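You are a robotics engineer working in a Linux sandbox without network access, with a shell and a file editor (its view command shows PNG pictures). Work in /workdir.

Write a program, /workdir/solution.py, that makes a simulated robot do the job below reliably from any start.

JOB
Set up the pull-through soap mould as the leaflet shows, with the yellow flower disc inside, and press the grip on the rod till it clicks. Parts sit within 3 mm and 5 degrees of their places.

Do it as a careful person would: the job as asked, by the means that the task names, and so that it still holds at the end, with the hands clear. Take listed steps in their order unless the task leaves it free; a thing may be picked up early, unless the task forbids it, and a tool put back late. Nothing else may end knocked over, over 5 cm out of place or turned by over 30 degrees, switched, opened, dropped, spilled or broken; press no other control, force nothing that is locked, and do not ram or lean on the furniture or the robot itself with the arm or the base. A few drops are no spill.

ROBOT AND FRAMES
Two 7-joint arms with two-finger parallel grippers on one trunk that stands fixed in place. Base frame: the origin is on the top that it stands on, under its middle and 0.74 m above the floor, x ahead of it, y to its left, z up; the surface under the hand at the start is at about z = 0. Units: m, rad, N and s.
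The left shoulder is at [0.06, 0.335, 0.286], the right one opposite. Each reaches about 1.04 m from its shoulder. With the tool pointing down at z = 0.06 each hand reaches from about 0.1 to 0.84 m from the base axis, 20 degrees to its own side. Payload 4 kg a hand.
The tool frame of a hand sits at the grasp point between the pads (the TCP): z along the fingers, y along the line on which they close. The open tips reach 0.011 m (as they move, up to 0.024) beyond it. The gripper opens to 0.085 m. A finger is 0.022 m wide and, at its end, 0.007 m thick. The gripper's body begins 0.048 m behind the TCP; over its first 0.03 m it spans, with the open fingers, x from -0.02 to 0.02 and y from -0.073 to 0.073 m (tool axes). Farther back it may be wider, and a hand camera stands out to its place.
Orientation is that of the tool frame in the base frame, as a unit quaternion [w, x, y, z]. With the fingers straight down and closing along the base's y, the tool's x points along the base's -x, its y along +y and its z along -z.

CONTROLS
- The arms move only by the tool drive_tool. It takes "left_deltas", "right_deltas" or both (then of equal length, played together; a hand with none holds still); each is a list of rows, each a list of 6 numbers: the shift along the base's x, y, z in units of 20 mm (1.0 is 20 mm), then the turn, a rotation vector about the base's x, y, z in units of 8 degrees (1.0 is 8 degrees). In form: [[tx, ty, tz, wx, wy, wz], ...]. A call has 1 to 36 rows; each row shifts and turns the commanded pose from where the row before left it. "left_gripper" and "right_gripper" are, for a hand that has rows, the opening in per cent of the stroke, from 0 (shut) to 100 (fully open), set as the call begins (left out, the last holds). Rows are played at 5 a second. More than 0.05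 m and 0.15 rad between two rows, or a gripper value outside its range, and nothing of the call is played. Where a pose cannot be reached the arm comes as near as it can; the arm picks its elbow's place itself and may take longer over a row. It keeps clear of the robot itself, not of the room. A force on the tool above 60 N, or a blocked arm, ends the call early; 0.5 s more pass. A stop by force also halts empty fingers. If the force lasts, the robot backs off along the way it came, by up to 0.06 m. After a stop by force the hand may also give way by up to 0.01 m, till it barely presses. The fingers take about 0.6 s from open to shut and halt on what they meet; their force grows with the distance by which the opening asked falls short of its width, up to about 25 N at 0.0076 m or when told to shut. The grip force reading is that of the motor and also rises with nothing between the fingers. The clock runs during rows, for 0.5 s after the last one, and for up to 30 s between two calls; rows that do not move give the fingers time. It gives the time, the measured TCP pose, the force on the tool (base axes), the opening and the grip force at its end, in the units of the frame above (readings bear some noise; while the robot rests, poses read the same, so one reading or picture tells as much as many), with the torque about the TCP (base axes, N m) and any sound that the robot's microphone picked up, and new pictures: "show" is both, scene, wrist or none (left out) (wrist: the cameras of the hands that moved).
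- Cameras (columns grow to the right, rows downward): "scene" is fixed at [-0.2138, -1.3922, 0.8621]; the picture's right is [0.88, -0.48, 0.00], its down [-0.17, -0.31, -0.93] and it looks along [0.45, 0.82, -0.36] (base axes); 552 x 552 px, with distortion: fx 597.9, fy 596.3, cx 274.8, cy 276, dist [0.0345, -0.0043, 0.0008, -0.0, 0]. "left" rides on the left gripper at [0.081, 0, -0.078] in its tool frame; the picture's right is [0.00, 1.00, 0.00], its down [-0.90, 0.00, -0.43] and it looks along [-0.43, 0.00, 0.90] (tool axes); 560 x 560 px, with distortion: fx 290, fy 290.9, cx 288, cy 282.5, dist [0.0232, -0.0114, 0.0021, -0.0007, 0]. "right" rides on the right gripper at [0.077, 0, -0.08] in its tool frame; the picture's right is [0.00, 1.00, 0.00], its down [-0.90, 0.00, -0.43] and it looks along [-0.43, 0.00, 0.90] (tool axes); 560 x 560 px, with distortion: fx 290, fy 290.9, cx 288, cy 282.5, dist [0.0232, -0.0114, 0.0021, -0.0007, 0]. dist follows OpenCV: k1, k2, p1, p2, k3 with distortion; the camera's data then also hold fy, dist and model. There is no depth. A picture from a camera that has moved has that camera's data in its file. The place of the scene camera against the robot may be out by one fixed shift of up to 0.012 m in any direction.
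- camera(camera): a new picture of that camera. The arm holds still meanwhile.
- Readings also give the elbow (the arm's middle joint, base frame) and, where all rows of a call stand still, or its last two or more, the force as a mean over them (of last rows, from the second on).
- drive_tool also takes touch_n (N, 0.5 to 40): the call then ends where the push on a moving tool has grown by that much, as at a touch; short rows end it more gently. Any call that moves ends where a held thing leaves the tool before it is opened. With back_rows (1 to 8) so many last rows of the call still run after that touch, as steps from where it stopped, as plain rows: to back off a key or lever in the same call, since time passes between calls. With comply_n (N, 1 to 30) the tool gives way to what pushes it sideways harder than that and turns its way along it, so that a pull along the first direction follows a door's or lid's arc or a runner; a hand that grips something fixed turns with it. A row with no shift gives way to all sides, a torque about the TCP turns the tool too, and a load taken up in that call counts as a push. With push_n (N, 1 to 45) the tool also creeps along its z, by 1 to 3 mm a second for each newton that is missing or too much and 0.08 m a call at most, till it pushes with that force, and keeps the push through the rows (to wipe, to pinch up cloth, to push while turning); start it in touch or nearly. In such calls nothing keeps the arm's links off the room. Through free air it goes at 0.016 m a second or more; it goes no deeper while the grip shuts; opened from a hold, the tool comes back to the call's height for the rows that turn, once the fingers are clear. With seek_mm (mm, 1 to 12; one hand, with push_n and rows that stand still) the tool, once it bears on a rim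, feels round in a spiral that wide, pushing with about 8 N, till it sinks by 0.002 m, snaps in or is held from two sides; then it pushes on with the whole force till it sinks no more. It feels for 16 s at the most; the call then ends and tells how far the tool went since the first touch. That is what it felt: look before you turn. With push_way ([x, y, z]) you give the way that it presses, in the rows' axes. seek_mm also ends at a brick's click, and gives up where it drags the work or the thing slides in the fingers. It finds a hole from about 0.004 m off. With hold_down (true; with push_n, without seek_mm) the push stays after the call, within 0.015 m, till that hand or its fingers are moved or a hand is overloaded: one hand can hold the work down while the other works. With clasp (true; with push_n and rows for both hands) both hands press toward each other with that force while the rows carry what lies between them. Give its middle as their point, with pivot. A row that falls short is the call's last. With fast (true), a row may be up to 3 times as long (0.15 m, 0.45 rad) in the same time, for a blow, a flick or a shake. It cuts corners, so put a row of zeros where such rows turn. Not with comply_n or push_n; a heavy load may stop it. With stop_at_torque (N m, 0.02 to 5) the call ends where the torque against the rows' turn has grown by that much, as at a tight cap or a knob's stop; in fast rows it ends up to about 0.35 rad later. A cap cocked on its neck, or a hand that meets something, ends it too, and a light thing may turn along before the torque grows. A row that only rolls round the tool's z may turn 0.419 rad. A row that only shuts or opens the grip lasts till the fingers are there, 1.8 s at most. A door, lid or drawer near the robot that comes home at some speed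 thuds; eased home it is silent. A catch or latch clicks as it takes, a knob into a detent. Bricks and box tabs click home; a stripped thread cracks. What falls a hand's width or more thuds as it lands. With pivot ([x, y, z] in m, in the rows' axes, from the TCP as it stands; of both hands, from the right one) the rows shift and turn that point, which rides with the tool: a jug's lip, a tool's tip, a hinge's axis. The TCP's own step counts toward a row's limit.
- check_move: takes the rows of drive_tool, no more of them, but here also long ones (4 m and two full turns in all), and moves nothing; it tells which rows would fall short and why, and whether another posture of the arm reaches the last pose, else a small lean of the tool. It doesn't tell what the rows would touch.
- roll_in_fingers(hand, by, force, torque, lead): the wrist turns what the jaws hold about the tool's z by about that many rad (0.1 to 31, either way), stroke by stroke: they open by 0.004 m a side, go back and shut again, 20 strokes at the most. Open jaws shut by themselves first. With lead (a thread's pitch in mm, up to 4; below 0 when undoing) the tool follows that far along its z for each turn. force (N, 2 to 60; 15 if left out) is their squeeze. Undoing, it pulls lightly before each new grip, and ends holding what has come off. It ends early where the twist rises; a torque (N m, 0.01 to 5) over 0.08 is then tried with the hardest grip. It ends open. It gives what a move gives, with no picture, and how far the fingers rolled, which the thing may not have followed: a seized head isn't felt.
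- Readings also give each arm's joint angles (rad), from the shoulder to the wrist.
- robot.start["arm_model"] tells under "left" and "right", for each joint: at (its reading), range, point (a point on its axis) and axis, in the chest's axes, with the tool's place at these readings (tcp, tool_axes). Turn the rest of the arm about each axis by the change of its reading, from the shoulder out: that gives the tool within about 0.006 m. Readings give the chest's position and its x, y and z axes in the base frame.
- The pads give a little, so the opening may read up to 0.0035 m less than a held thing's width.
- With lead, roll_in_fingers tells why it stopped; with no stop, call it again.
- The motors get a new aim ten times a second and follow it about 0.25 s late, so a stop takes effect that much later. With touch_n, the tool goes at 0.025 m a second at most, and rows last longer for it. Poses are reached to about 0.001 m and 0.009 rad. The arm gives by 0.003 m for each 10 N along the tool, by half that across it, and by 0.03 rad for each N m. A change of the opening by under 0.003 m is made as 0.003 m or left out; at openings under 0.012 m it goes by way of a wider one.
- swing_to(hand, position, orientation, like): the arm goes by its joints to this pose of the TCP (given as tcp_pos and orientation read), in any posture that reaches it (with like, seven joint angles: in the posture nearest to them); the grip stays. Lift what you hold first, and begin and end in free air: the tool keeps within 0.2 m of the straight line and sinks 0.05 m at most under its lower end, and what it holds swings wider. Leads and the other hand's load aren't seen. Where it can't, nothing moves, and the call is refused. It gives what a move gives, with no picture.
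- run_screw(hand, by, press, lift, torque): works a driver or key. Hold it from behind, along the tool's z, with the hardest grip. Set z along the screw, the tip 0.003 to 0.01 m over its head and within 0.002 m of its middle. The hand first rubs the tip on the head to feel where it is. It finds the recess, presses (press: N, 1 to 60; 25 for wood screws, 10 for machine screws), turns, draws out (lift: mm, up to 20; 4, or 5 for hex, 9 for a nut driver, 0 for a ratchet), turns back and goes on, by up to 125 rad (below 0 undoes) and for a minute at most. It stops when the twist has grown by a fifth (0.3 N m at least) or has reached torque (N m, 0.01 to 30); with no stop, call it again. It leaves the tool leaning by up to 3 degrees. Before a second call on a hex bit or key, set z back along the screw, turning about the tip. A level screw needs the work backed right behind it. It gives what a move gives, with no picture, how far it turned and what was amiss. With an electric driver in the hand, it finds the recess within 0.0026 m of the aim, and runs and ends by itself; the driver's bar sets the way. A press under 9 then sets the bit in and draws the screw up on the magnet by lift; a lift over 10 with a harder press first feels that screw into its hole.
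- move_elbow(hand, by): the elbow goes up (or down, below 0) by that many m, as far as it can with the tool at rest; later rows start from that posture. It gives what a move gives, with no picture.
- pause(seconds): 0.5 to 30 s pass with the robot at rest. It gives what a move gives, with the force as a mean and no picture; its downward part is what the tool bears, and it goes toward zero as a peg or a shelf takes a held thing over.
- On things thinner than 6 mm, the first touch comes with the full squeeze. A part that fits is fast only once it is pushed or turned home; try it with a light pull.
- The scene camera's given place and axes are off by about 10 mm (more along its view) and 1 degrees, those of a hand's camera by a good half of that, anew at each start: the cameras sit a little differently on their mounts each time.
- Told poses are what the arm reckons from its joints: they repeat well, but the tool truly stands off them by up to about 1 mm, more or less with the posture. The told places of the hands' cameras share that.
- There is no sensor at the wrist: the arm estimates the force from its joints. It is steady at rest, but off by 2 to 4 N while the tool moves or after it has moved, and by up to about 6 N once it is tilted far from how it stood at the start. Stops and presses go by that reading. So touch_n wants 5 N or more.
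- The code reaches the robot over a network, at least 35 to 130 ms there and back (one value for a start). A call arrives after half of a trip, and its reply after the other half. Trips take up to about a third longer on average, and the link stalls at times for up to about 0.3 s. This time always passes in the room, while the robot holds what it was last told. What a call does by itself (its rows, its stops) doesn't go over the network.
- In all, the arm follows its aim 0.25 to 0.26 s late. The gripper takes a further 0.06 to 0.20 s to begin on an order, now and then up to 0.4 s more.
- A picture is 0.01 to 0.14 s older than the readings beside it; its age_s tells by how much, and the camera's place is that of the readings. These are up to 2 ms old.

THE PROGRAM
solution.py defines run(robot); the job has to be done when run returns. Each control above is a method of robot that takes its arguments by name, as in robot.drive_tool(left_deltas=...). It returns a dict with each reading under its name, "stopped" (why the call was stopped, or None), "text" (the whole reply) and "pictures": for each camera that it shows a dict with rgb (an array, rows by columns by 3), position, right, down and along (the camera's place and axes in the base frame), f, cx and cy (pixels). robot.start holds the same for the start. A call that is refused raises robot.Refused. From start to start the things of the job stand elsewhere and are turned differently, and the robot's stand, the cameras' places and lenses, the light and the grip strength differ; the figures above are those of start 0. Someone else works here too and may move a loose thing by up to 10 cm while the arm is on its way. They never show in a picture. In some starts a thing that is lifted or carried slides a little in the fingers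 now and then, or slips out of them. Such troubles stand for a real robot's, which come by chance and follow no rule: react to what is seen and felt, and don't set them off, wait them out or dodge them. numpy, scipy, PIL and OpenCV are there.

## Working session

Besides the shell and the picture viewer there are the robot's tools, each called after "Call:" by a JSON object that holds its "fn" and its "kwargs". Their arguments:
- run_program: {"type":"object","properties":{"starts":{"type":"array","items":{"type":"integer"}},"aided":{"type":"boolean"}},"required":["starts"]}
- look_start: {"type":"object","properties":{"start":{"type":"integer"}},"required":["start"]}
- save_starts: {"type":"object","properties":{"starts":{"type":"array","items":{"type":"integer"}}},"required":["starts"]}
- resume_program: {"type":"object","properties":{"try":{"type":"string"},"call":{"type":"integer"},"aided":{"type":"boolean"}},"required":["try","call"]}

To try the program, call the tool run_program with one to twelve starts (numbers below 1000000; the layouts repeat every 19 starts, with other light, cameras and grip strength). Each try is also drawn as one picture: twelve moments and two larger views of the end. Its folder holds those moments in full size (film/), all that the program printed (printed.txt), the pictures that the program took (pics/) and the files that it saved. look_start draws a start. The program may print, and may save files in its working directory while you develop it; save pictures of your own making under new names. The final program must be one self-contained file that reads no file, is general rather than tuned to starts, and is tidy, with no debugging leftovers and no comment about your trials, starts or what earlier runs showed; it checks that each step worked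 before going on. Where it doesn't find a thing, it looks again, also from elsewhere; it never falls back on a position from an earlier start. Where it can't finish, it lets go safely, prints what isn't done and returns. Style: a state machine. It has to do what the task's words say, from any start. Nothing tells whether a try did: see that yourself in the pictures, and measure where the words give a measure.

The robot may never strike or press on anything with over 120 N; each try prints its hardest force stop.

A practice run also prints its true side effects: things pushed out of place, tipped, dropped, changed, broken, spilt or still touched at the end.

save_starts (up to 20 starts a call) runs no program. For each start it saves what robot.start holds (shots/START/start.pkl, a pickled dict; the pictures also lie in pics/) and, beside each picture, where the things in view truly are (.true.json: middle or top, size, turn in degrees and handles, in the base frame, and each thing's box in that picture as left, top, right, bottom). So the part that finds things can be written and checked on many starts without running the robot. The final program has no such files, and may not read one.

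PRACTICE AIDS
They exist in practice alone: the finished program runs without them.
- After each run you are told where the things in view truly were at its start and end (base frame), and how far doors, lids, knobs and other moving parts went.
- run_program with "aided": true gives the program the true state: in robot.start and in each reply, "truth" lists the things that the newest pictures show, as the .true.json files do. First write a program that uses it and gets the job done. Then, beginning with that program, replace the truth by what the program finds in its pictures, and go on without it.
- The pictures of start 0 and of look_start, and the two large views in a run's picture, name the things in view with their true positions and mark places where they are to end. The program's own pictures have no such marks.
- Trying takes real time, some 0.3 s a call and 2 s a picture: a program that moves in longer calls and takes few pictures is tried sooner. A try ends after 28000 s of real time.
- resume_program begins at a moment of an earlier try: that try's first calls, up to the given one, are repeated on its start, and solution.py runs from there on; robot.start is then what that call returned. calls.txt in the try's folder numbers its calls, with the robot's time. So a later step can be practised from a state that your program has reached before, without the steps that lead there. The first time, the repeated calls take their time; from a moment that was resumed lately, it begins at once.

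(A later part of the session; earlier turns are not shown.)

```bash
cd /workdir; sed -n 1,95p runs/032_start82/log.txt | cut -c1-240; echo; sed -n 1,16p runs/032_start88/log.txt | cut -c1-200
```

```text
== orient None None #0 t0 real 0
== fetch cap None #21 t40 real 89
  fit1 #25 | cap d[-1.4 -0.7 -0.0] 0.2° t0.1 s0.76/323 err[-0.1 0.5 0.1] T0
  fit2 #27 | cap d[-0.1 -0.1 -0.0] 0.1° t0.2 s0.73/392 err[-0.2 0.3 0.1] T0
  fit3 #29 | cap d[-0.0 0.3 0.0] 0.1° t0.1 s0.71/460 err[-0.2 0.6 0.1] T0
== carry cap right #32 t86 real 143
== aim cap right #33 t90 real 150
  among4 #41 | cap d[0.6 -1.1 0.3] 0.5° t0.5 s0.59/726 err[0.4 -0.2 0.1] T1
  fit5 #41 | foot d[0.3 -0.2 0.4] 0.2° t0.1 s0.56/937 err[0.8 0.5 -0.0] T0
  fit6 #41 | cap d[0.4 0.1 -0.3] 1.3° t1.4 s0.57/286 err[0.8 -0.1 -0.3] T1 | foot d[-0.2 -0.3 -0.1] 0.0° t0.1 s0.47/932 err[0.6 0.2 -0.1] T0
== seat cap right #45 t106 real 176
== inspect cap right #57 t118 real 195
  fit7 #62 | foot d[-0.5 0.7 -0.1] 0.1° t0.0 s0.57/872 err[0.0 0.9 -0.2] T0
  among8 #62 | cap d[0.4 0.2 -0.2] 0.4° t0.4 s0.60/490 err[-0.6 1.1 0.0] T0
  fit9 #62 | foot d[-0.0 -0.1 0.0] 0.0° t0.1 s0.55/873 err[-0.0 0.8 -0.2] T0 | cap d[-0.0 -0.0 -0.0] 0.1° t0.5 s0.59/490 err[-0.6 1.1 0.0] T0
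== fetch rod right #62 t136 real 209
  fit10 #65 | rod d[-1.1 0.4 -0.1] 0.1° t90.1 s0.58/204 err[0.5 0.6 -0.2] T90
  fit11 #67 | rod d[-0.0 0.3 -0.0] 0.1° t90.1 s0.54/219 err[0.4 0.9 -0.3] T90
  fit12 #69 | rod d[-0.2 -0.4 0.2] 0.2° t90.0 s0.66/299 err[0.2 0.5 -0.1] T90
== carry rod right #72 t153 real 225
   !! refused swing_to it found no way there; nothing moved [0.29 0.06 0.22]
== aim rod right #75 t167 real 240
  among13 #81 | rod d[1.5 -0.1 0.9] 0.6° t0.8 s0.46/380 err[0.3 -0.4 -0.2] T1
  fit14 #81 | cap d[0.4 -0.9 -0.5] 0.3° t0.8 s0.65/302 err[0.8 0.2 -0.4] T0
  fit15 #81 | rod d[-0.1 -1.6 -0.1] 0.3° t1.1 s0.55/220 err[0.1 -2.0 -0.3] T1 | cap d[-0.1 -0.6 -0.0] 0.1° t0.8 s0.56/302 err[0.7 -0.4 -0.4] T0
== seat rod right #85 t183 real 261
   #86 drive_tool stopped in row 7 (right hand): the force on the tool changed by as much as was asked; the commanded pose now lies on the row's line, as far along as the tool got
seat (rod): the rod caught on the cap
== recover rod right #86 t185 real 264
== carry rod right #91 t193 real 273
== aim rod right #92 t194 real 274
  among16 #98 | rod d[0.2 1.0 -2.0] 0.2° t0.2 s0.46/400 err[0.3 -0.3 0.4] T1
  fit17 #98 | cap d[0.1 -0.5 -0.5] 0.5° t1.3 s0.67/301 err[0.7 -0.9 -1.0] T0
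  fit18 #98 | rod d[-0.3 -1.7 -0.3] 0.1° t0.3 s0.53/225 err[0.0 -1.9 0.2] T1 | cap d[-0.2 -0.4 0.0] 0.2° t1.1 s0.48/300 err[0.5 -1.3 -0.9] T0
== seat rod right #102 t211 real 298
== inspect rod right #106 t218 real 306
  fit19 #113 | foot d[0.4 0.6 -0.4] 0.1° t0.0 s0.55/635 err[0.4 1.4 -0.6] T0
  among20 #113 | rod d[-0.1 -1.0 0.7] 0.1° t0.1 s0.70/317 err[0.3 0.4 0.6] T0
  fit21 #113 | foot d[-0.2 -0.1 0.2] 0.1° t0.1 s0.54/652 err[0.2 1.4 -0.4] T0 | rod d[0.0 0.4 -0.1] 0.0° t0.1 s0.68/317 err[0.3 0.8 0.5] T0
== fetch disc right #113 t242 real 325
  fit22 #118 | disc d[-0.7 -0.5 0.0] 0.1° t0.1 s0.63/269 err[-0.5 0.6 -0.5] T0
  fit23 #120 | disc d[-0.0 0.2 0.0] 0.1° t0.2 s0.62/310 err[-0.5 0.8 -0.5] T0
  fit24 #122 | disc d[-0.2 0.1 0.0] 0.1° t0.3 s0.64/339 err[-0.7 0.9 -0.5] T0
== carry disc right #125 t261 real 344
== aim disc right #127 t266 real 351
  among25 #132 | disc d[0.3 -0.9 0.3] 0.3° t0.2 s0.54/539 err[0.7 1.0 0.1] T0
  among26 #132 | rod d[0.6 -0.8 0.1] 0.2° t0.2 s0.69/289 err[0.8 0.6 0.2] T0
  fit27 #132 | disc d[0.1 0.2 -0.1] 0.4° t0.6 s0.47/273 err[0.8 1.2 0.0] T0 | rod d[-0.1 0.1 -0.1] 0.0° t0.2 s0.69/285 err[0.7 0.7 0.1] T0
== seat disc right #136 t283 real 377
   #140 drive_tool stopped in row 5 (right hand): the force on the tool changed by as much as was asked; the commanded pose now lies on the row's line, as far along as the tool got
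seat (disc): the disc caught on its way down
== recover disc right #140 t290 real 391
== carry disc right #145 t300 real 405
== aim disc right #146 t300 real 407
  among28 #154 | disc d[2.5 -4.4 12.9] 10.7° t10.8 s0.06/345 err[2.5 -4.3 77.8] T1
aim (disc): the disc cannot be made out in the hand
== recover disc right #154 t324 real 439
== carry disc right #160 t333 real 452
== aim disc right #161 t334 real 453
  among29 #169 | disc d[2.0 -2.5 10.6] 13.5° t13.5 s0.05/374 err[1.9 -2.5 75.5] T1
aim (disc): the disc cannot be made out in the hand
== recover disc right #169 t348 real 474
== carry disc right #175 t359 real 487
== aim disc right #176 t360 real 489
  among30 #183 | disc d[0.3 -0.5 13.6] 3.5° t3.5 s0.06/373 err[0.3 -0.3 78.1] T1
aim (disc): the disc cannot be made out in the hand
== recover disc right #183 t374 real 510
== carry disc right #189 t387 real 527
== aim disc right #191 t390 real 531
  among31 #200 | disc d[-3.0 2.1 12.0] 9.9° t9.9 s0.06/399 err[-2.9 2.3 77.5] T1
aim (disc): the disc cannot be made out in the hand
== recover disc right #200 t406 real 555
== carry disc right #207 t420 real 572
== aim disc right #209 t423 real 577
  among32 #216 | disc d[0.6 -0.4 9.2] 12.9° t12.9 s0.06/387 err[-0.3 -0.8 73.8] T1
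aim (disc): the disc cannot be made out in the hand
== recover disc right #216 t444 real 607
== carry disc right #222 t456 real 622
== aim disc right #223 t457 real 624
  among33 #230 | disc d[-2.3 4.3 15.1] 14.8° t14.7 s0.07/378 err[-3.1 4.1 80.8] T1
aim (disc): the disc cannot be made out in the hand
== recover disc right #230 t469 real 641
== carry disc right #236 t479 real 654
== aim disc right #238 t482 real 659
  among34 #246 | disc d[3.2 -5.2 11.1] 13.1° t13.1 s0.06/373 err[2.5 -5.8 76.3] T1
aim (disc): the disc cannot be made out in the hand
== recover disc right #246 t499 real 692
== carry disc right #252 t512 real 713
== aim disc right #254 t516 real 721
  among35 #261 | disc d[-0.6 5.2 14.1] 11.4° t11.2 s0.09/374 err[-1.5 5.8 79.5] T1
aim (disc): the disc cannot be made out in the hand
== recover disc right #261 t533 real 754
== carry disc right #267 t542 real 770
== aim disc right #269 t554 real 795
  among36 #276 | disc d[1.7 -6.1 10.7] 12.1° t12.3 s0.06/383 err[2.6 -5.6 75.4] T1

== orient None None #0 t0 real 0
== level_foot cap None #21 t56 real 117
  fit1 #25 | foot d[0.1 -0.0 0.0] 0.3° t6.8 s0.75/607 err[0.5 -0.1 -0.2] T7
  fit2 #27 | foot d[-0.0 1.5 -0.0] 0.0° t6.8 s0.04/708 err[74.4 -62.6 6.8] T0
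level_foot (cap): the foot is not where it was
== recover cap right #27 t87 real 144
== search cap right #32 t93 real 150
== fetch cap right #38 t114 real 170
  fit3 #41 | cap d[-1.1 0.5 0.0] 0.3° t0.3 s0.84/348 err[0.1 -0.2 0.1] T0
  fit4 #43 | cap d[-0.0 0.2 0.0] 0.1° t0.3 s0.78/433 err[0.0 -0.0 0.1] T0
  fit5 #45 | cap d[-0.1 0.0 0.0] 0.1° t0.4 s0.67/508 err[-0.1 0.0 0.2] T0
== carry cap right #48 t132 real 187
== aim cap right #49 t134 real 191
  among6 #56 | cap d[0.9 -0.1 -0.2] 0.4° t0.7 s0.56/803 err[0.7 -0.5 -0.0] T0
  fit7 #56 | foot d[0.8 -0.8 -0.1] 0.2° t0.2 s0.60/820 err[0.7 -0.3 -0.3] T0
  fit8 #56 | cap d[-0.3 0.1 -0.0] 0.8° t1.5 s0.62/307 err[0.4 -0.4 -0.0] T0 | foot d[0.1 -0.2 -0.0] 0.0° t0.2 s0.53/821 err[0.9 -0.5 -0.4] T0
```

View /workdir/runs/032_start82/film.png

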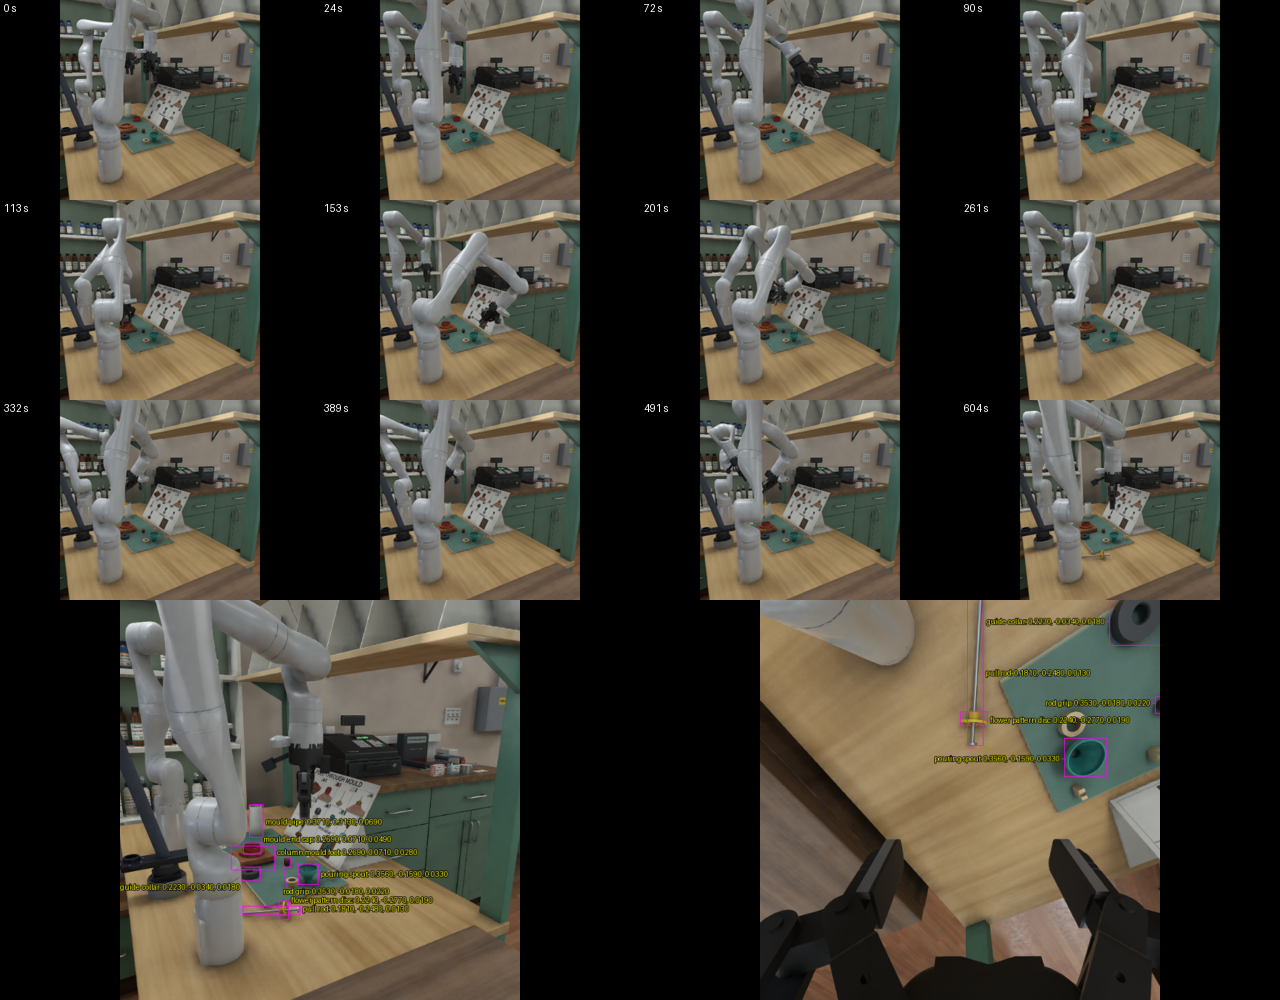

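```bash
cd /workdir && cat src/h_job.py
```

```text
# ----------------------------------------------------------------------------
# The parts
# ----------------------------------------------------------------------------

class Part:
    """How a part is held and where it goes; lengths are given in mm and angles in degrees.

    Its seat is a height in the foot's frame, and it is lined up with each of
    the guides on its way there. The fingers can close on each of the holds
    (width, lower end, upper end). For seating they take the first, with their
    lowest corner at the height low, and each of the leans, best first, tilts
    the hand off the part's axis, with the camera below (+) or above (-). It is
    let go so far over its seat as drop says. If it then stands proud, it is
    pressed home: press gives the fingers' opening, and the height at which
    their tips bear on it.
    """

    def __init__(self, seat, guides, holds, low, leans, drop=0, press=None):
        self.seat, self.guides, self.leans = seat * MM, guides, leans
        self.holds, self.low, self.drop = np.array(holds) * MM, low * MM, drop * MM
        self.press = press and (press[0] * MM, press[1] * MM)

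    def grasp(self, lean):
        """The tool's pose in the part's frame."""
        axes = leaning(0, lean)
        return pinch(self.holds[0][0], self.low - BITE * axes[2, 2] + 0.011 * abs(axes[2, 0]), lean)


# The parts in the leaflet's order; "disc" is the yellow flower disc.
PARTS = {
    "cap": Part(26, ("foot",), [(57, 0, 28)], 16, (0, -15, 15, -30, 30), press=(12, 7)),
    "rod": Part(30, ("cap",), [(6, 70, 140), (6, 20, 60), (6, 50, 90), (6, 120, 160)], 100,
                (-58, -65, -72, 58, -80, -90)),
    "disc": Part(34, ("rod",), [(15, 3, 17), (43, 0, 3)], 4.5, (38, 43), drop=22),
    "pipe": Part(34, ("rod", "cap"), [(50, 0, 120), (50, 0, 50), (50, 70, 120)], 80,
                 (-60, 45, 55, -70, -80), press=(41, 120)),
    "collar": Part(142.3, ("rod", "pipe"), [(57, 0, 17)], 2.5, (28, 35, 42), press=(26, 17)),
    "spout": Part(145.3, ("rod", "collar"), [(56, 38, 47), (20, 0, 14)], 31,
                  (0, -15, 15, -30, 30, -45, 45), press=(18, 22)),
    "grip": Part(205, ("rod",), [(22, 12, 21)], 8, (0, -15, 15, -30, 30), press=(0, 25)),
}
TURNS = np.array([pose(axes=about("z", azimuth)) for azimuth in range(0, 360, 15)])
RING = np.array([heading(azimuth) for azimuth in range(0, 360, 60)])
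TIGHT = ("cap", "pipe")     # the push fits that are pushed home while they are still held
BITE = 0.013                # how far behind their tips the pads close on a part
SPARES = (0.024, 0.01)      # how much wider than a part the fingers open on their way to it, at best and at least
LEANS_AT_BENCH = (-55, 42)  # how far the hand can lean with its fingertips at the bench
GAP = 0.012                 # how far a part stands over a guide while both are looked at
SEEN, SURE = 0.27, 0.45     # the share of a thing's edges that has to be found, and that leaves no doubt
FLUSH = 0.0015              # how proud of its seat a part may stand without being pressed
SAG = 0.08                  # by how many rad the heavy foot sags when it is held by one side
PATIENCE = 9                # how many troubles one part may give

Plan = collections.namedtuple("Plan", "hand width opening runs options")


def pinch(width, height, lean, bite=BITE):
    """The tool pose, in a part's frame, with which the pads close on its axis at this height."""
    axes = leaning(0, lean)
    return pose(height * UP - axes[:, 2] * (fingertip(width) - bite), axes)


def lifted(poses, heights):
    """Runs through the poses raised by each of the heights."""
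    runs = np.repeat(poses[:, None], len(heights), axis=1)
    runs[..., 2, 3] += heights
    return runs


def backed(tools, by):
    return tools @ pose(-UP * by)


def slides(hand):
    """Poses to which the load may have slid and turned between the pads, the unchanged one first."""
    reach = np.linalg.norm(apply(hand.grasp, hand.load.shape.skin), axis=1).max()
    return [hand.pose @ pose((0.008 * x, 0, 0.008 * z), rotation([0, turn * min(0.01 / reach, 0.2), 0])) @ hand.grasp
            for x, z, turn in itertools.product((0, -1, 1), (0, -1, 1), (0, -1, 1))]


def nudges(body):
    """Poses to which a thing may have been nudged on the bench, the unchanged one first."""
    ways = np.vstack([np.zeros(3), RING, 2 * RING, RING + np.roll(RING, 1, axis=0)])
    return [shifted(body.pose, 0.007 * way) for way in ways]


def leanings(place):
    """Poses of the rod with its head there, upright at first, and then leaning as far as the pipe lets it."""
    return [pose(place, about("z", azimuth) @ about("y", 2 * step))
            for step in range(5) for azimuth in np.linspace(0, 360, max(5 * step, 1), endpoint=False)]


# ----------------------------------------------------------------------------
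# Taking and placing
# ----------------------------------------------------------------------------

class Bench(Cell):
    """Plans and moves for taking things and putting them somewhere; the stack names the parts in the mould."""

    def __init__(self, robot):
        super().__init__(robot)
        self.stack, self.hand, self.name = [], None, None

    @property
    def part(self):
        return PARTS[self.name]

    @property
    def foot(self):
        return self.things["foot"]

    def refit(self, bodies, views, reaches=(5, 3, 2, 2)):
        fit(bodies, views, reaches, self.things.values(), play=1.5 * MM)

    def confirm(self, body):
        if body.support < SEEN:
            raise Missing(body.name, "is not where it was")

    def over_mould(self, body):
        return "foot" in self.things and norm((body.middle - self.foot.place)[:2]) < 0.025

    def inside_board(self, places):
        """How far inside the board's edge each of the places lies."""
        return (self.board.shape.plate[1, :2] - np.abs(apply(inverse(self.board.pose), places)[:, :2])).min(axis=1)

    def neighbours(self, body):
        """All things but this one as obstacles."""
        return [solid for thing in self.things.values() if thing is not body for solid in solids(thing)]

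    def track_rod(self, views):
        """Fit the rod that stands in the cap."""
        rod = self.things["rod"].expect((1.5, 1.5, 1), (1.5, 1.5, 1))
        trials = leanings(self.foot.at(PARTS["rod"].seat))
        fit_among(rod, trials if "pipe" in self.stack + [self.name] else trials[:6], views, self.things.values())

    def track_load(self, views):
        """Fit the part in the hand, which may have slid."""
        hand, body = self.hand, self.hand.load
        body.expect((5, 2, 5), (1, 10, 2), hand.pose[:3, :3])
        fit_among(body, slides(hand) + [body.reversed] * (body.name == "rod"), views, self.things.values())

    def view_mould(self, hand):
        """Look at the mould from two sides, and fit the foot, the rod and the top part; gives the views."""
        def restack():
            for name in self.stack:
                self.things[name].pose = lined_up(self.things[name], foot.at(PARTS[name].seat), foot.axis)

        foot, body = self.foot, self.things[self.stack[-1]]
        rod = [self.things["rod"]] if "rod" in self.stack[:-1] and body.name != "grip" else []
        shown = [foot, body] + rod
        restack()
        points = np.vstack([apply(thing.pose, thing.shape.skin[::7]) for thing in shown])
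        self.make_room(hand)
        views = self.look_around(hand, shown, points, (35, 45) if body.name == "disc" else (50, 65))
        self.refit([foot.expect((3, 3, 1), (0.3, 0.3, 3))], views, (7, 5, 3, 2))
        self.confirm(foot)
        restack()
        if rod:
            self.track_rod(views)
        trials = [shifted(body.pose, foot.axis * proud) for proud in np.arange(0, 0.025, 0.004)]
        if body.name == "pipe":
            trials += leanings(body.at(0.008))[6:]
        fit_among(body.expect((2, 2, 4), (1, 1, 3)), trials, views, self.things.values())
        self.refit(shown, views, (2, 2))
        return views

    def placings(self, hand, grasp):
        """The runs of tool poses that take the part, held like this, down to its seat; and the arm's options."""
        part, guide = self.part, self.things[self.part.guides[0]]
        seated = self.foot.pose @ pose(UP * (part.seat + part.drop)) @ TURNS @ grasp
        rise = guide.at(guide.shape.height + 0.025)[2] - self.foot.at(part.seat + part.drop)[2]
        runs = np.concatenate([lifted(seated, np.linspace(rise, 0, 4)), backed(seated, 0.07)[:, None]], axis=1)
        obstacles = self.obstacles(hand, [self.things[self.name]], other_arm=False, margin=MM / 2)
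        space = Space(hand.kinematics, obstacles, hand_points(min(part.holds[0][0] + 0.014, STROKE), 0.012))
        crossing = np.maximum(hand.outward * seated[:, 1, 2] + 0.5 * np.hypot(*seated[:, :2, 2].T), 0)
        return runs, space.options(runs, 4 * crossing + 0.4 * (1 - hand.outward * seated[:, 1, 0]))

    def reaching(self, hand, body, tools, width, opening, costs):
        """The plan for coming down, with the fingers so far open, to one of these grasps on the body."""
        points = np.vstack([hand_points(opening, 0.012), hand_points(width, 0.012)])
        crowding = np.maximum(0.02 - clearance(self.neighbours(body), tools, points), 0)
        costs = costs + 200 * crowding + 10 * tools[:, 2, 1] ** 2
        rise = 0.07
        if "rod" in self.stack and self.over_mould(body):
            rise = max(rise, self.things["rod"].at(0.21)[2] - body.lowest)
        runs = lifted(tools, (rise, 0.03, 0))
        space = Space(hand.kinematics, self.obstacles(hand, [body], other_arm=False, margin=MM / 2), points)
        return Plan(hand, width, opening, runs, space.options(runs, costs))

    def gripping(self, hand, body, tools, hold, spare, costs):
        """The plan for those of these grasps that, raised off the bench, still have the hold well between the pads."""
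        width, low, high = hold
        opening = min(width + spare, STROKE)
        shut, wide = hand_points(width, 0.012), hand_points(opening, 0.012)
        ground = [room(self.leaflet.pose)[0], fixtures(self.board.pose)[0]]
        tools, first = tools.copy(), tools[:, 2, 3]
        for _ in range(2):
            tools[:, 2, 3] += np.maximum(0.0012 - clearance(ground, tools, np.vstack([shut, wide])), 0)
        line = (body.at(np.arange(low + MM / 2, high, MM)[:, None]) - tools[:, None, :3, 3]) @ tools[:, :3, :3]
        held = ((np.abs(line[..., 0]) < 0.009) & (np.abs(line[..., 1]) < 0.003)
                & (line[..., 2] < fingertip(width) - 0.0025))
        good = (held.sum(axis=1) >= min(4, held.shape[1])) & (clearance(solids(body), tools, shut) > -0.002)
        for run in lifted(tools, (0, 0.015, 0.03)).transpose(1, 0, 2, 3):
            good &= clearance(solids(body), run, wide) > MM
        return self.reaching(hand, body, tools[good], width, opening, (costs + 120 * (tools[:, 2, 3] - first))[good])

    def plans_to_seat(self, hand, spare):
        """Plans for grasps with which the part can go on to its seat."""
        part, body = self.part, self.things[self.name]
        ends = [body.pose] + [body.reversed] * (self.name == "pipe")
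        for rank, lean in enumerate(part.leans):
            tools = np.vstack([end @ TURNS @ part.grasp(lean) for end in ends])
            plan = self.gripping(hand, body, tools, part.holds[0], spare, 0.5 * rank)
            onward = plan.options and self.placings(hand, part.grasp(lean))[1][:100]
            if onward:
                costs, _, postures = columns(onward)
                yield plan._replace(options=[
                    option._replace(cost=option.cost + (costs + effort(postures - option.posture)).min())
                    for option in plan.options])

    def plans_to_turn(self, hand, spare):
        """Plans for any grasps, the better the more upright they let the part be put down."""
        body = self.things[self.name]
        leans = np.arange(-180, 180, 15)
        tilts = np.repeat(np.abs(leans - np.clip(leans, *LEANS_AT_BENCH)), len(TURNS))
        for hold, (bite, cost) in itertools.product(self.part.holds, ((BITE, 0), (BITE / 3, 2))):
            tools = np.vstack([body.pose @ TURNS @ pinch(hold[0], hold[1:].mean(), lean, bite) for lean in leans])
            downward = tools[:, 2, 2] < -0.5
            yield self.gripping(hand, body, tools[downward], hold, spare, cost + tilts[downward] / 10)

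    def plans_by_ends(self, hand, spare):
        """Plans for closing on both ends of the grip, as when it has rolled against something."""
        body = self.things[self.name]
        if self.name == "grip" and abs(body.tilt - 90) < 15:
            length, across = body.shape.height, np.cross(body.axis, UP)
            place = body.middle + UP * (fingertip(length) - BITE / 2)
            tools = np.array([pose(place + across * aside, leaning(bearing(across) + turn, 0))
                              for turn in (0, 180) for aside in np.linspace(-0.006, 0.006, 5)])
            yield self.reaching(hand, body, tools, length, length + spare, 0)

    def take(self, body, plans):
        """Close a hand on the body by the best of the plans, looking at it all the way down."""
        plans = [plan for plan in plans if plan.options]
        if not plans:
            raise Missing(body.name, "cannot be taken by either hand")
        costs = [min(option.cost for option in plan.options) + self.doubt * RANDOM.random() for plan in plans]
        hand, width, opening, runs, options = plans[np.argmin(costs)]
        self.hand = hand
        self.make_room(hand, options)
        hand.set_fingers(opening)
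        start, _, tool = runs[self.travel(hand, options).index]
        rise, hand.way_out = start[2, 3] - tool[2, 3], [hand.pose]
        for height in (0.03, 0.004, 0):
            middle, axis, view = body.middle, body.axis, self.look(hand)
            self.refit([body.expect((5, 5, 0.3), (0.3, 0.3, 3))], [view], (9, 5, 3, 2, 2))
            if body.support < SURE and height > 0.01 and body.name != "rod":
                fit_among(body, nudges(body), [view], self.things.values())
            self.confirm(body)
            tool = pose(body.middle, swing(axis, body.axis)) @ shifted(tool, -middle)
            if hand.drive(shifted(tool, UP * height), touch_n=12):
                if height:
                    raise Missing(body.name, "could not be reached")
                hand.drive(shifted(hand.pose, UP * MM))
        hand.set_fingers(0)
        if abs(hand.opening - width) > 0.004:
            hand.set_fingers(opening)
            raise Missing(body.name, "did not come between the fingers")
        hand.load, hand.grasp = body, inverse(hand.pose) @ body.pose
        hand.way_out = [shifted(hand.pose, UP * rise)]

    def let_go(self, way_out):
        hand = self.hand
        hand.load, hand.way_out = None, [way_out]
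        hand.set_fingers(hand.opening + 0.015)
        hand.withdraw()
        hand.set_fingers(STROKE)
< truncated lines 280-285 >
...      spots[inside > 0, 2] = BOARD_TOP
        things = fixtures(self.board.pose)[1:] + standing_things(self.leaflet.pose) + self.neighbours(hand.load)
        around = np.min([solid.distance(spots + UP * up) for solid in things for up in (0.01, 0.1)], axis=0)
        afar = np.abs(spots[:, 1] - 0.1 - 0.1 * hand.outward)
        merit = np.minimum(np.minimum(around, 2 * np.abs(inside)), 0.11) - 0.05 * afar
        chosen = []
        for spot in spots[np.argsort(-merit + 0.01 * self.doubt * RANDOM.random(len(spots)))]:
            if len(chosen) < 4 and all(norm(spot - other) > 0.06 for other in chosen):
                chosen.append(spot)
        return chosen

    def put_down(self):
        """Set the load on a free spot: a long thing lying, any other as near upright as the hand can turn it."""
        hand, body = self.hand, self.hand.load
        rest = 90 if body.shape.height > 0.1 else 0
        points = hand_points(min(hand.opening + 0.015, STROKE), 0.012)
        tools, costs = [], []
        for (rank, spot), azimuth, lean in itertools.product(
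                enumerate(self.free_spots(hand)), range(0, 360, 30), np.linspace(*LEANS_AT_BENCH, 13)):
            tool = pose(axes=leaning(azimuth, lean))
            skin = apply(tool @ hand.grasp, body.shape.skin)
            fall = max(skin[:, 2].min() - apply(tool, points)[:, 2].min() + 0.003, MM)
            tools.append(shifted(tool, spot + UP * fall - [*skin[:, :2].mean(axis=0), skin[:, 2].min()]))
            costs.append(abs(angle((tool @ hand.grasp)[:3, 2], UP) - rest) / 6 + 200 * fall + 0.7 * rank)
        runs = lifted(np.array(tools), (0.07, 0.03, 0))
        self.make_room(hand)
        space = Space(hand.kinematics, self.obstacles(hand, margin=0.01), points)
        start, _, end = runs[self.travel(hand, space.options(runs, np.array(costs))).index]
        hand.way_out = [start]
        hand.drive(end, touch_n=8)
        self.let_go(start)
        self.forget(body.name)


# ----------------------------------------------------------------------------
# The job
# ----------------------------------------------------------------------------

class Job(Bench):
    """A state machine: each state is a method that gives the next one.

    Checked tells whether the top part of the stack was seen in its place, and doubt counts the troubles since
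    the stack last grew to a new height.
    """

    def __init__(self, robot):
        super().__init__(robot)
        self.checked, self.presses, self.misses, self.height = True, 0, 0, 0
        self.levelled, self.swept = False, []

    def run(self):
        state = self.orient
        while state:
            try:
                state = state()
            except Trouble as trouble:
                print(f"{state.__name__} ({self.name}): {trouble}")
                if isinstance(trouble, Missing):
                    self.miss(trouble.name)
                self.doubt += 1
                state = self.recover if self.doubt <= PATIENCE and self.board and self.leaflet else self.give_up

    @property
    def due(self):
        return next((name for name in PARTS if name not in self.stack), None)

    @property
    def unlatched(self):
        """Whether the grip is on the rod without having clicked."""
        return "grip" in self.stack and not any(hand.clicks for hand in self.hands)

    def stack_up(self):
        self.stack.append(self.due)
        self.checked, self.presses, self.misses = False, 0, 0

    def miss(self, name):
        """Have a thing looked for: first in the mould, if that is where it was."""
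        if name == "foot" or name in self.stack:
            self.checked = False
        if name == self.due and self.over_mould(self.things[name]):
            self.stack_up()
        elif name not in self.stack:
            self.forget(name)

    def loose(self):
        """The names of the things that lie about."""
        held = [hand.load.name for hand in self.hands if hand.load]
        return [name for name in THINGS if name not in self.stack + held]

    def orient(self):
        """Find the board, the leaflet and the things."""
        if not self.find_sheets():
            raise Trouble("the kit is nowhere to be seen")
        self.calibrate(self.survey())
        return self.choose

    def choose(self):
        """Decide on the next step."""
        for name in ("foot", self.due):
            if name and name not in self.things:
                self.forget(name)
        if self.lost:
            return self.search
        if self.stack and not self.checked:
            return self.inspect
        self.name = self.due
        if self.due is None:
            return self.finish
        load = self.hand and self.hand.load
        if not self.stack and self.foot.tilt > (3 if self.levelled else 1):
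            return self.set_aside if load else self.level_foot
        if load:
            return self.carry if load.name == self.due else self.set_aside
        return self.fetch

    def search(self):
        """Look for the first of the lost things."""
        name = self.lost[0]
        views = self.look_for(name)
        self.lost.remove(name)
        if name not in self.things:
            raise Trouble(f"the {name} is nowhere to be seen")
        self.review(views, [other for other in self.loose() if other != name])
        return self.choose

    def level_foot(self):
        """Lift the foot by the wall of its socket, and set it as far onto the board as there is room."""
        foot = self.foot
        shifts = np.mgrid[-0.045:0.046:0.003, -0.045:0.046:0.003, 0:1].reshape(3, -1).T
        shifts = shifts[np.linalg.norm(shifts, axis=1) < 0.046]
        inside = self.inside_board(foot.place + shifts)
        flat = lined_up(foot, [*foot.place[:2], BOARD_TOP], UP)
        things = fixtures(self.board.pose)[1:] + self.neighbours(foot)
        room_left = clearance(things, np.array([shifted(flat, shift) for shift in shifts]), foot.shape.skin)
        cost = np.linalg.norm(shifts, axis=1) + 3 * np.maximum(0.04 - inside, 0) + 2 * np.maximum(0.02 - room_left, 0)
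        flat = shifted(flat, shifts[np.argmin(cost + (room_left < 0.004))])
        tools = foot.pose @ TURNS @ pose((0, 0.0352, 0.0265 + fingertip(0.014)), leaning(0, 0))
        tools = np.vstack([tools, tools @ pose(axes=about("z", 180))])
        self.take(foot, [self.reaching(hand, foot, tools, 0.014, 0.036, 100 * tools[:, 2, 3]) for hand in self.hands])
        hand = self.hand
        against_sag = unit(UP - SAG * heading(bearing(foot.place - hand.pose[:3, 3])))
        for place in (foot.place, flat[:3, 3]):
            hand.drive(hand.bringing(lined_up(foot, [*place[:2], BOARD_TOP + 0.015], against_sag)), pace=0.005)
        hand.drive(hand.bringing(flat), pace=0.003)
        self.let_go(backed(hand.pose, 0.07))
        views = self.look_around(hand, [foot], apply(foot.pose, foot.shape.skin[::7]), (30, 45))
        self.refit([foot.expect((8, 8, 2), (2, 2, 8))], views, (12, 8, 5, 3, 2, 2))
        self.confirm(foot)
        self.levelled = True
        if foot.tilt > 3:
            raise Trouble("the foot does not stand level")
        return self.choose

    def fetch(self):
        """Take the next part and lift it, in order to seat it if it lies so that it can be."""
        body = self.things[self.name]
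        for spare, planner in itertools.product(SPARES, (self.plans_to_seat, self.plans_to_turn, self.plans_by_ends)):
            plans = [plan for hand in self.hands for plan in planner(hand, spare) if plan.options]
            if plans:
                break
        self.take(body, plans)
        hand = self.hand
        if self.name == "pipe" and inverse(hand.grasp)[2, 3] < body.shape.height / 2:
            hand.grasp = inverse(hand.pose) @ body.reversed
        hand.withdraw()
        return self.carry if planner == self.plans_to_seat else self.set_aside

    def set_aside(self):
        """Put the load down, to be taken anew."""
        self.put_down()
        self.doubt += 1
        return self.recover if self.doubt <= PATIENCE else self.give_up

    def carry(self):
        """Bring the part over the mould."""
        hand = self.hand
        runs, options = self.placings(hand, inverse(hand.grasp))
        if not options:
            return self.set_aside
        self.make_room(hand, options)
        run = runs[self.travel(hand, options).index]
        postures = [hand.posture[None]]
        for tool in run:
            postures.append(hand.kinematics.follow(postures[-1], tool[None])[0])
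        hand.way_out, self.swept = [hand.pose], hand.bulk(np.vstack(postures[2:]))
        return self.aim

    def aim(self):
        """Line the part up with one guide after the other, as the other hand sees them."""
        hand, body, axis = self.hand, self.hand.load, self.foot.axis
        for guide in (self.things[name] for name in self.part.guides):
            top = guide.shape.height
            if guide.name != self.part.guides[0]:
                hand.lower(guide, [top + GAP], axis)
            points = np.vstack([apply(thing.pose, RING * min(thing.shape.radius, 0.02) + UP * height)
                                for thing, height in ((body, 0), (body, 0.015), (guide, top), (guide, top - 0.015))])
            views = self.look_around(self.other(hand), [body, guide], points, (55, 70), self.swept)
            self.track_load(views + [self.look(hand)])
            if body.support < SEEN:
                raise Trouble(f"the {body.name} cannot be made out in the hand")
            if guide.name == "rod":
                self.track_rod(views)
            else:
                self.refit([guide.expect((3, 3, 1), (0.3, 0.3, 3))], views, (7, 5, 3))
            self.refit([body, guide], views, (2, 2))
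            self.confirm(guide)
            hand.grasp = inverse(hand.pose) @ body.pose
            if body.tilt > 90:
                raise Trouble(f"the {body.name} is upside down in the hand")
            hand.lower(guide, top + np.array([0.01, 0.007, 0.004, 0.001]), guide.axis if self.name == "disc" else axis)
        return self.seat

    def seat(self):
        """Take the part down to its seat with a light push, a tight one then with a firm push, and let go."""
        hand, part, foot = self.hand, self.part, self.foot
        body, guide = hand.load, self.things[part.guides[-1]]
        top, end = guide.shape.height, part.seat + part.drop - foot.axis @ (guide.place - foot.place)
        for each in self.hands:
            each.clicks = 0
        hand.lower(guide, np.arange(top - 0.004, end + 0.02, -0.04) if part.drop else [], guide.axis)
        goal = shifted(hand.pose, guide.at(end - (0.004 if part.press else 0.001)) - body.place)
        touched = hand.drive(goal, pace=0.004, touch_n=12 if part.press else 8)
        proud = foot.axis @ (body.place - guide.at(end))
        if touched and proud > (top - end - 0.0025 if part.press else 0.002):
            raise Trouble(f"the {body.name} caught on the {guide.name}")
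        if self.name in TIGHT:
            hand.push(hand.pose[2, 3] - proud, FIRM)
            proud = foot.axis @ (body.place - guide.at(end))
        self.stack_up()
        body.pose = lined_up(body, guide.at(end) + foot.axis * (max(proud, 0) - part.drop), foot.axis)
        self.let_go(backed(hand.pose, 0.07))
        return self.press if self.unlatched else self.inspect

    def press(self):
        """Press the top part home with the fingertips, harder each time."""
        hand, body, foot = self.hand, self.things[self.name], self.foot
        opening, height = self.part.press
        proud = max(foot.axis @ (body.place - foot.place) - self.part.seat, 0)
        home = pose(body.at(height) + foot.axis * (fingertip(opening) - proud), foot.pose[:3, :3] @ leaning(0, 0))
        runs = lifted(home @ TURNS, (0.09, 0.045, proud + 0.003))
        self.make_room(hand)
        hand.set_fingers(opening)
        obstacles = self.obstacles(hand, [foot] + [self.things[name] for name in self.stack])
        space = Space(hand.kinematics, obstacles, hand.points(pitch=0.012))
        run = runs[self.travel(hand, space.options(runs)).index]
        hand.way_out = [hand.pose]
        for above in (0.006, 0):
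            if hand.drive(shifted(run[-1], UP * above), touch_n=10):
                hand.drive(shifted(hand.pose, UP * 0.004))
                break
        hand.push(home[2, 3], HARDEST if self.unlatched else FIRM + 10 * self.presses)
        self.presses += 1
        hand.withdraw()
        hand.set_fingers(STROKE)
        return self.inspect

    def inspect(self):
        """Check where the top part sits; if it is twice seen to be wrong, it has to be put in anew."""
        self.name = self.stack[-1]
        body, holding = self.things[self.name], self.hand.load is not None
        views = self.view_mould(self.other(self.hand) if holding else self.hand)
        offset = apply(inverse(self.foot.pose), body.place) - UP * self.part.seat
        tilt, seen = angle(body.axis, self.foot.axis), body.support > SEEN
        proud = offset[2] > FLUSH or tilt > 2 or self.unlatched
        if seen and proud and self.part.press and self.presses < 3 and not holding:
            return self.press
        if not seen or norm(offset) > 0.003 or tilt > 5:
            self.misses += 1
            if self.misses > 1:
                self.stack.pop()
                self.misses, self.checked = 0, seen
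                if not seen:
                    self.forget(self.name)
            raise Trouble(f"the {self.name} " + ("does not sit in its place" if seen else "does not show in the mould"))
        if len(self.stack) > self.height:
            self.height, self.doubt = len(self.stack), 0
        self.checked, self.misses = True, 0
        self.review(views, self.loose())
        return self.choose

    def recover(self):
        """Get both hands out of the way, and go on from what is known."""
        hand = self.hand or self.hands[0]
        self.rise(self.other(hand))
        self.rise(hand)
        self.make_room(hand)
        for hand in self.hands:
            if not hand.load:
                hand.set_fingers(STROKE)
        return self.choose

    def finish(self):
        self.make_room(self.hand)
        self.park(self.hand)
        print("Not done: the grip has not clicked." if self.unlatched else "The mould is set up.")

    def give_up(self):
        """Put down what is held, clear the hands away, and tell what is not done."""
        if self.hand and self.hand.load:
            with contextlib.suppress(Trouble):
                self.hand.withdraw()
                self.put_down()
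        for hand in self.hands if self.board and self.leaflet else ():
            with contextlib.suppress(Trouble):
                self.park(hand)
        done = self.stack if self.checked else self.stack[:-1]
        print("Not done: the " + ", ".join(name for name in PARTS if name not in done) + ".")


def run(robot):
    Job(robot).run()
```

```bash
cd /workdir && cat src/f_hand.py && sed -n 125,160p runs/032_start82/calls.txt | cut -c1-260
```

```text
# ----------------------------------------------------------------------------
# One arm
# ----------------------------------------------------------------------------

TOUCHED, LET_GO = "as much as was asked", "left the tool"
GIVE = 0.0002       # how far the arm gives sideways, in m for each N
FIRM, HARDEST = 20, 45      # presses, in N


class Trouble(Exception):
    """A step did not go as planned."""


class Refusal(Trouble):
    """The robot refused a call, and nothing moved."""


class Missing(Trouble):
    """A thing is not where it was thought to be."""

    def __init__(self, name, why):
        super().__init__(f"the {name} {why}")
        self.name = name


def lined_up(body, place, axis):
    """The body's pose at this place and along this axis, turned as little as can be."""
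    return pose(place, swing(body.axis, axis) @ body.pose[:3, :3])


class Hand:
    """An arm with its gripper, its camera and its load; readings is shared by both arms."""

    def __init__(self, robot, readings, side):
        self.robot, self.readings, self.side = robot, readings, side
        self.outward = 1 if side == "left" else -1
        self.kinematics = Kinematics(robot.start, side)
        self.lens = Lens()
        self.load, self.grasp, self.way_out = None, None, []
        self.clicks = 0

    def reading(self, name):
        return np.array(self.readings[f"{self.side}_{name}"], float)

    @property
    def pose(self):
        return pose(self.reading("tcp_pos"), Rotation.from_quat(np.roll(self.reading("orientation"), -1)).as_matrix())

    @property
    def posture(self):
        return self.reading("joint angles")

    @property
    def opening(self):
        return float(self.reading("opening"))

    def boxes(self):
        """The hand as blocks in the base frame."""
        tool = self.pose
        return [Block(tool @ frame, half) for frame, half in hand_boxes(self.opening)]

    def limbs(self):
        """The arm as blocks in the base frame."""
        tool, points, _ = (a[0] for a in self.kinematics.forward(self.posture[None]))
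        joints = [self.kinematics.shoulder * [1, 1, 0], points[1], points[3], points[5], apply(tool, -0.145 * UP)]
        return [Block(pose((a + b) / 2, swing(UP, unit(b - a))), (0.048, 0.048, norm(b - a) / 2 + end))
                for a, b, end in zip(joints, joints[1:], (0, 0.05, 0.05, 0))]

    def bulk(self, postures):
        """The arm and its hand in these postures as obstacles."""
        tools, centres, radii = self.kinematics.links(postures)
        return [Balls(centres.reshape(-1, 3), np.tile(radii, len(postures)))] + [
            Block.between((-0.055, -0.075, -0.17), (0.1, 0.075, 0.025), tool) for tool in tools]

    def points(self, opening=None, pitch=0.02):
        """Points on the hand and its load in the tool frame."""
        points = hand_points(self.opening if opening is None else opening, pitch)
        return np.vstack([points, apply(self.grasp, self.load.shape.skin)]) if self.load else points

    def bringing(self, where):
        """The tool pose that puts the load there."""
        return where @ inverse(self.grasp)

    def call(self, control, **arguments):
        """Use a control; gives why it was stopped, unless that or a lost load is a Trouble."""
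        try:
            reply = getattr(self.robot, control)(**arguments)
        except self.robot.Refused as refusal:
            raise Refusal(f"{control} was refused: {refusal}") from None
        self.readings.update(reply)
        self.clicks += any(sound in str(reply.get("heard")) for sound in ("click", "snap"))
        stopped = reply["stopped"] or ""
        if self.load:
            self.load.pose = self.pose @ self.grasp
            if self.opening < 0.0025 or LET_GO in stopped:
                body, self.load = self.load, None
                raise Missing(body.name, "slipped out of the fingers")
        if stopped and LET_GO not in stopped and TOUCHED not in stopped:
            raise Trouble(f"the {self.side} arm {stopped}")
        return stopped

    def picture(self):
        self.call("camera", camera=self.side)
        return self.readings["pictures"][self.side]

    def rows(self, rows, **options):
        return self.call("drive_tool", **{f"{self.side}_deltas": np.asarray(rows, float).tolist()}, **options)

    def drive(self, goal, pace=0.01, **options):
        """Go straight to the goal by so many m a row; tells whether a touch ended the move."""
        for _ in range(3):
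            tool = self.pose
            shift, turn = goal[:3, 3] - tool[:3, 3], rotation_vector(goal[:3, :3] @ tool[:3, :3].T)
            count = min(int(max(norm(shift) / pace, norm(turn) / 0.06)) + 1, 36)
            stopped = self.rows([np.r_[shift / 0.02, np.degrees(turn) / 8] / count] * count, **options)
            if LET_GO not in stopped:
                break
        return TOUCHED in stopped

    def lower(self, guide, heights, axis):
        """Take the load down through these heights on the guide's axis, putting its lower end right at each."""
        for step, height in enumerate(heights):
            goal = self.bringing(lined_up(self.load, guide.at(height), axis))
            if self.drive(shifted(self.pose, guide.at(height) - self.load.place) if step else goal, touch_n=10):
                raise Trouble(f"the {self.load.name} caught on its way down")

    def set_fingers(self, opening):
        self.rows(np.zeros((2, 6)), **{f"{self.side}_gripper": float(np.clip(100 * opening / STROKE, 0, 100))})

    def push(self, level, least):
        """Press down step by step: till a click, or till the hand rests at this level with at least so many N.

        Under load the arm bows sideways. Each step makes up for that, and the load is taken off the way it came.
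        """
        start, idle, clicks = self.pose[:3, 3], self.reading("force"), self.clicks
        place, aim, force = start, start, np.zeros(3)
        while self.clicks == clicks and force[2] < HARDEST and place[2] > level - 0.005 and aim[2] > level - 0.025:
            step = np.r_[(start - place + GIVE * force)[:2], -0.0015]
            self.rows([np.r_[step / 0.02, 0, 0, 0]])
            sunk = place[2] - self.pose[2, 3]
            place, aim, force = self.pose[:3, 3], aim + step, self.reading("force") - idle
            if force[2] > least and sunk < 0.0006 and place[2] < level + 0.0015:
                break
        self.drive(shifted(self.pose, place - aim))

    def withdraw(self):
        """Go back out of the work the way that was noted on entering it."""
        while self.way_out:
            self.drive(self.way_out.pop())

    def swing(self, q, splits=4):
        """Go to this posture by the joints, in halves if the robot will not do it at once."""
        tool = self.kinematics.forward(q[None])[0][0]
        orientation = np.roll(Rotation.from_matrix(tool[:3, :3]).as_quat(), 1)
        try:
            for _ in range(2):
                if not self.call("swing_to", hand=self.side, position=tool[:3, 3].tolist(),
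                                 orientation=orientation.tolist(), like=q.tolist()):
                    return
        except Refusal:
            if not splits:
                raise
            self.swing((self.posture + q) / 2, splits - 1)
            self.swing(q, splits - 1)

    def swing_along(self, path):
        """Go through the postures, in pieces short enough for the tool to run nearly straight."""
        for start, goal in zip(path, path[1:]):
            places = self.kinematics.forward(np.linspace(start, goal, 9))[0][:, :3, 3]
            bow = np.linalg.norm(places - np.linspace(places[0], places[-1], 9), axis=1).max()
            for q in np.linspace(start, goal, int(np.sqrt(bow / 0.045)) + 2)[1:]:
                self.swing(q)
125 261.4 s drive_tool
126 264.3 s swing_to
127 266.1 s swing_to
128 269.5 s swing_to
129 269.5 s camera
130 278.8 s swing_to
131 278.9 s camera
132 278.9 s camera
133 280.8 s drive_tool
134 281.6 s drive_tool
135 282.3 s drive_tool
136 283.1 s drive_tool
137 283.8 s drive_tool
138 285.9 s drive_tool
139 288.1 s drive_tool
140 290.4 s drive_tool
141 291.1 s drive_tool
142 294.7 s drive_tool
143 295.4 s drive_tool
144 298.6 s swing_to
145 299.5 s drive_tool
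146 300.4 s swing_to
147 306.2 s swing_to
148 306.3 s camera
149 315.5 s swing_to
150 319.2 s swing_to
151 322.8 s swing_to
152 323.8 s swing_to
153 323.9 s camera
154 323.9 s camera
155 325.2 s drive_tool
156 326.0 s drive_tool
157 326.7 s drive_tool
158 329.6 s swing_to
159 332.3 s swing_to
160 333.2 s drive_tool
```

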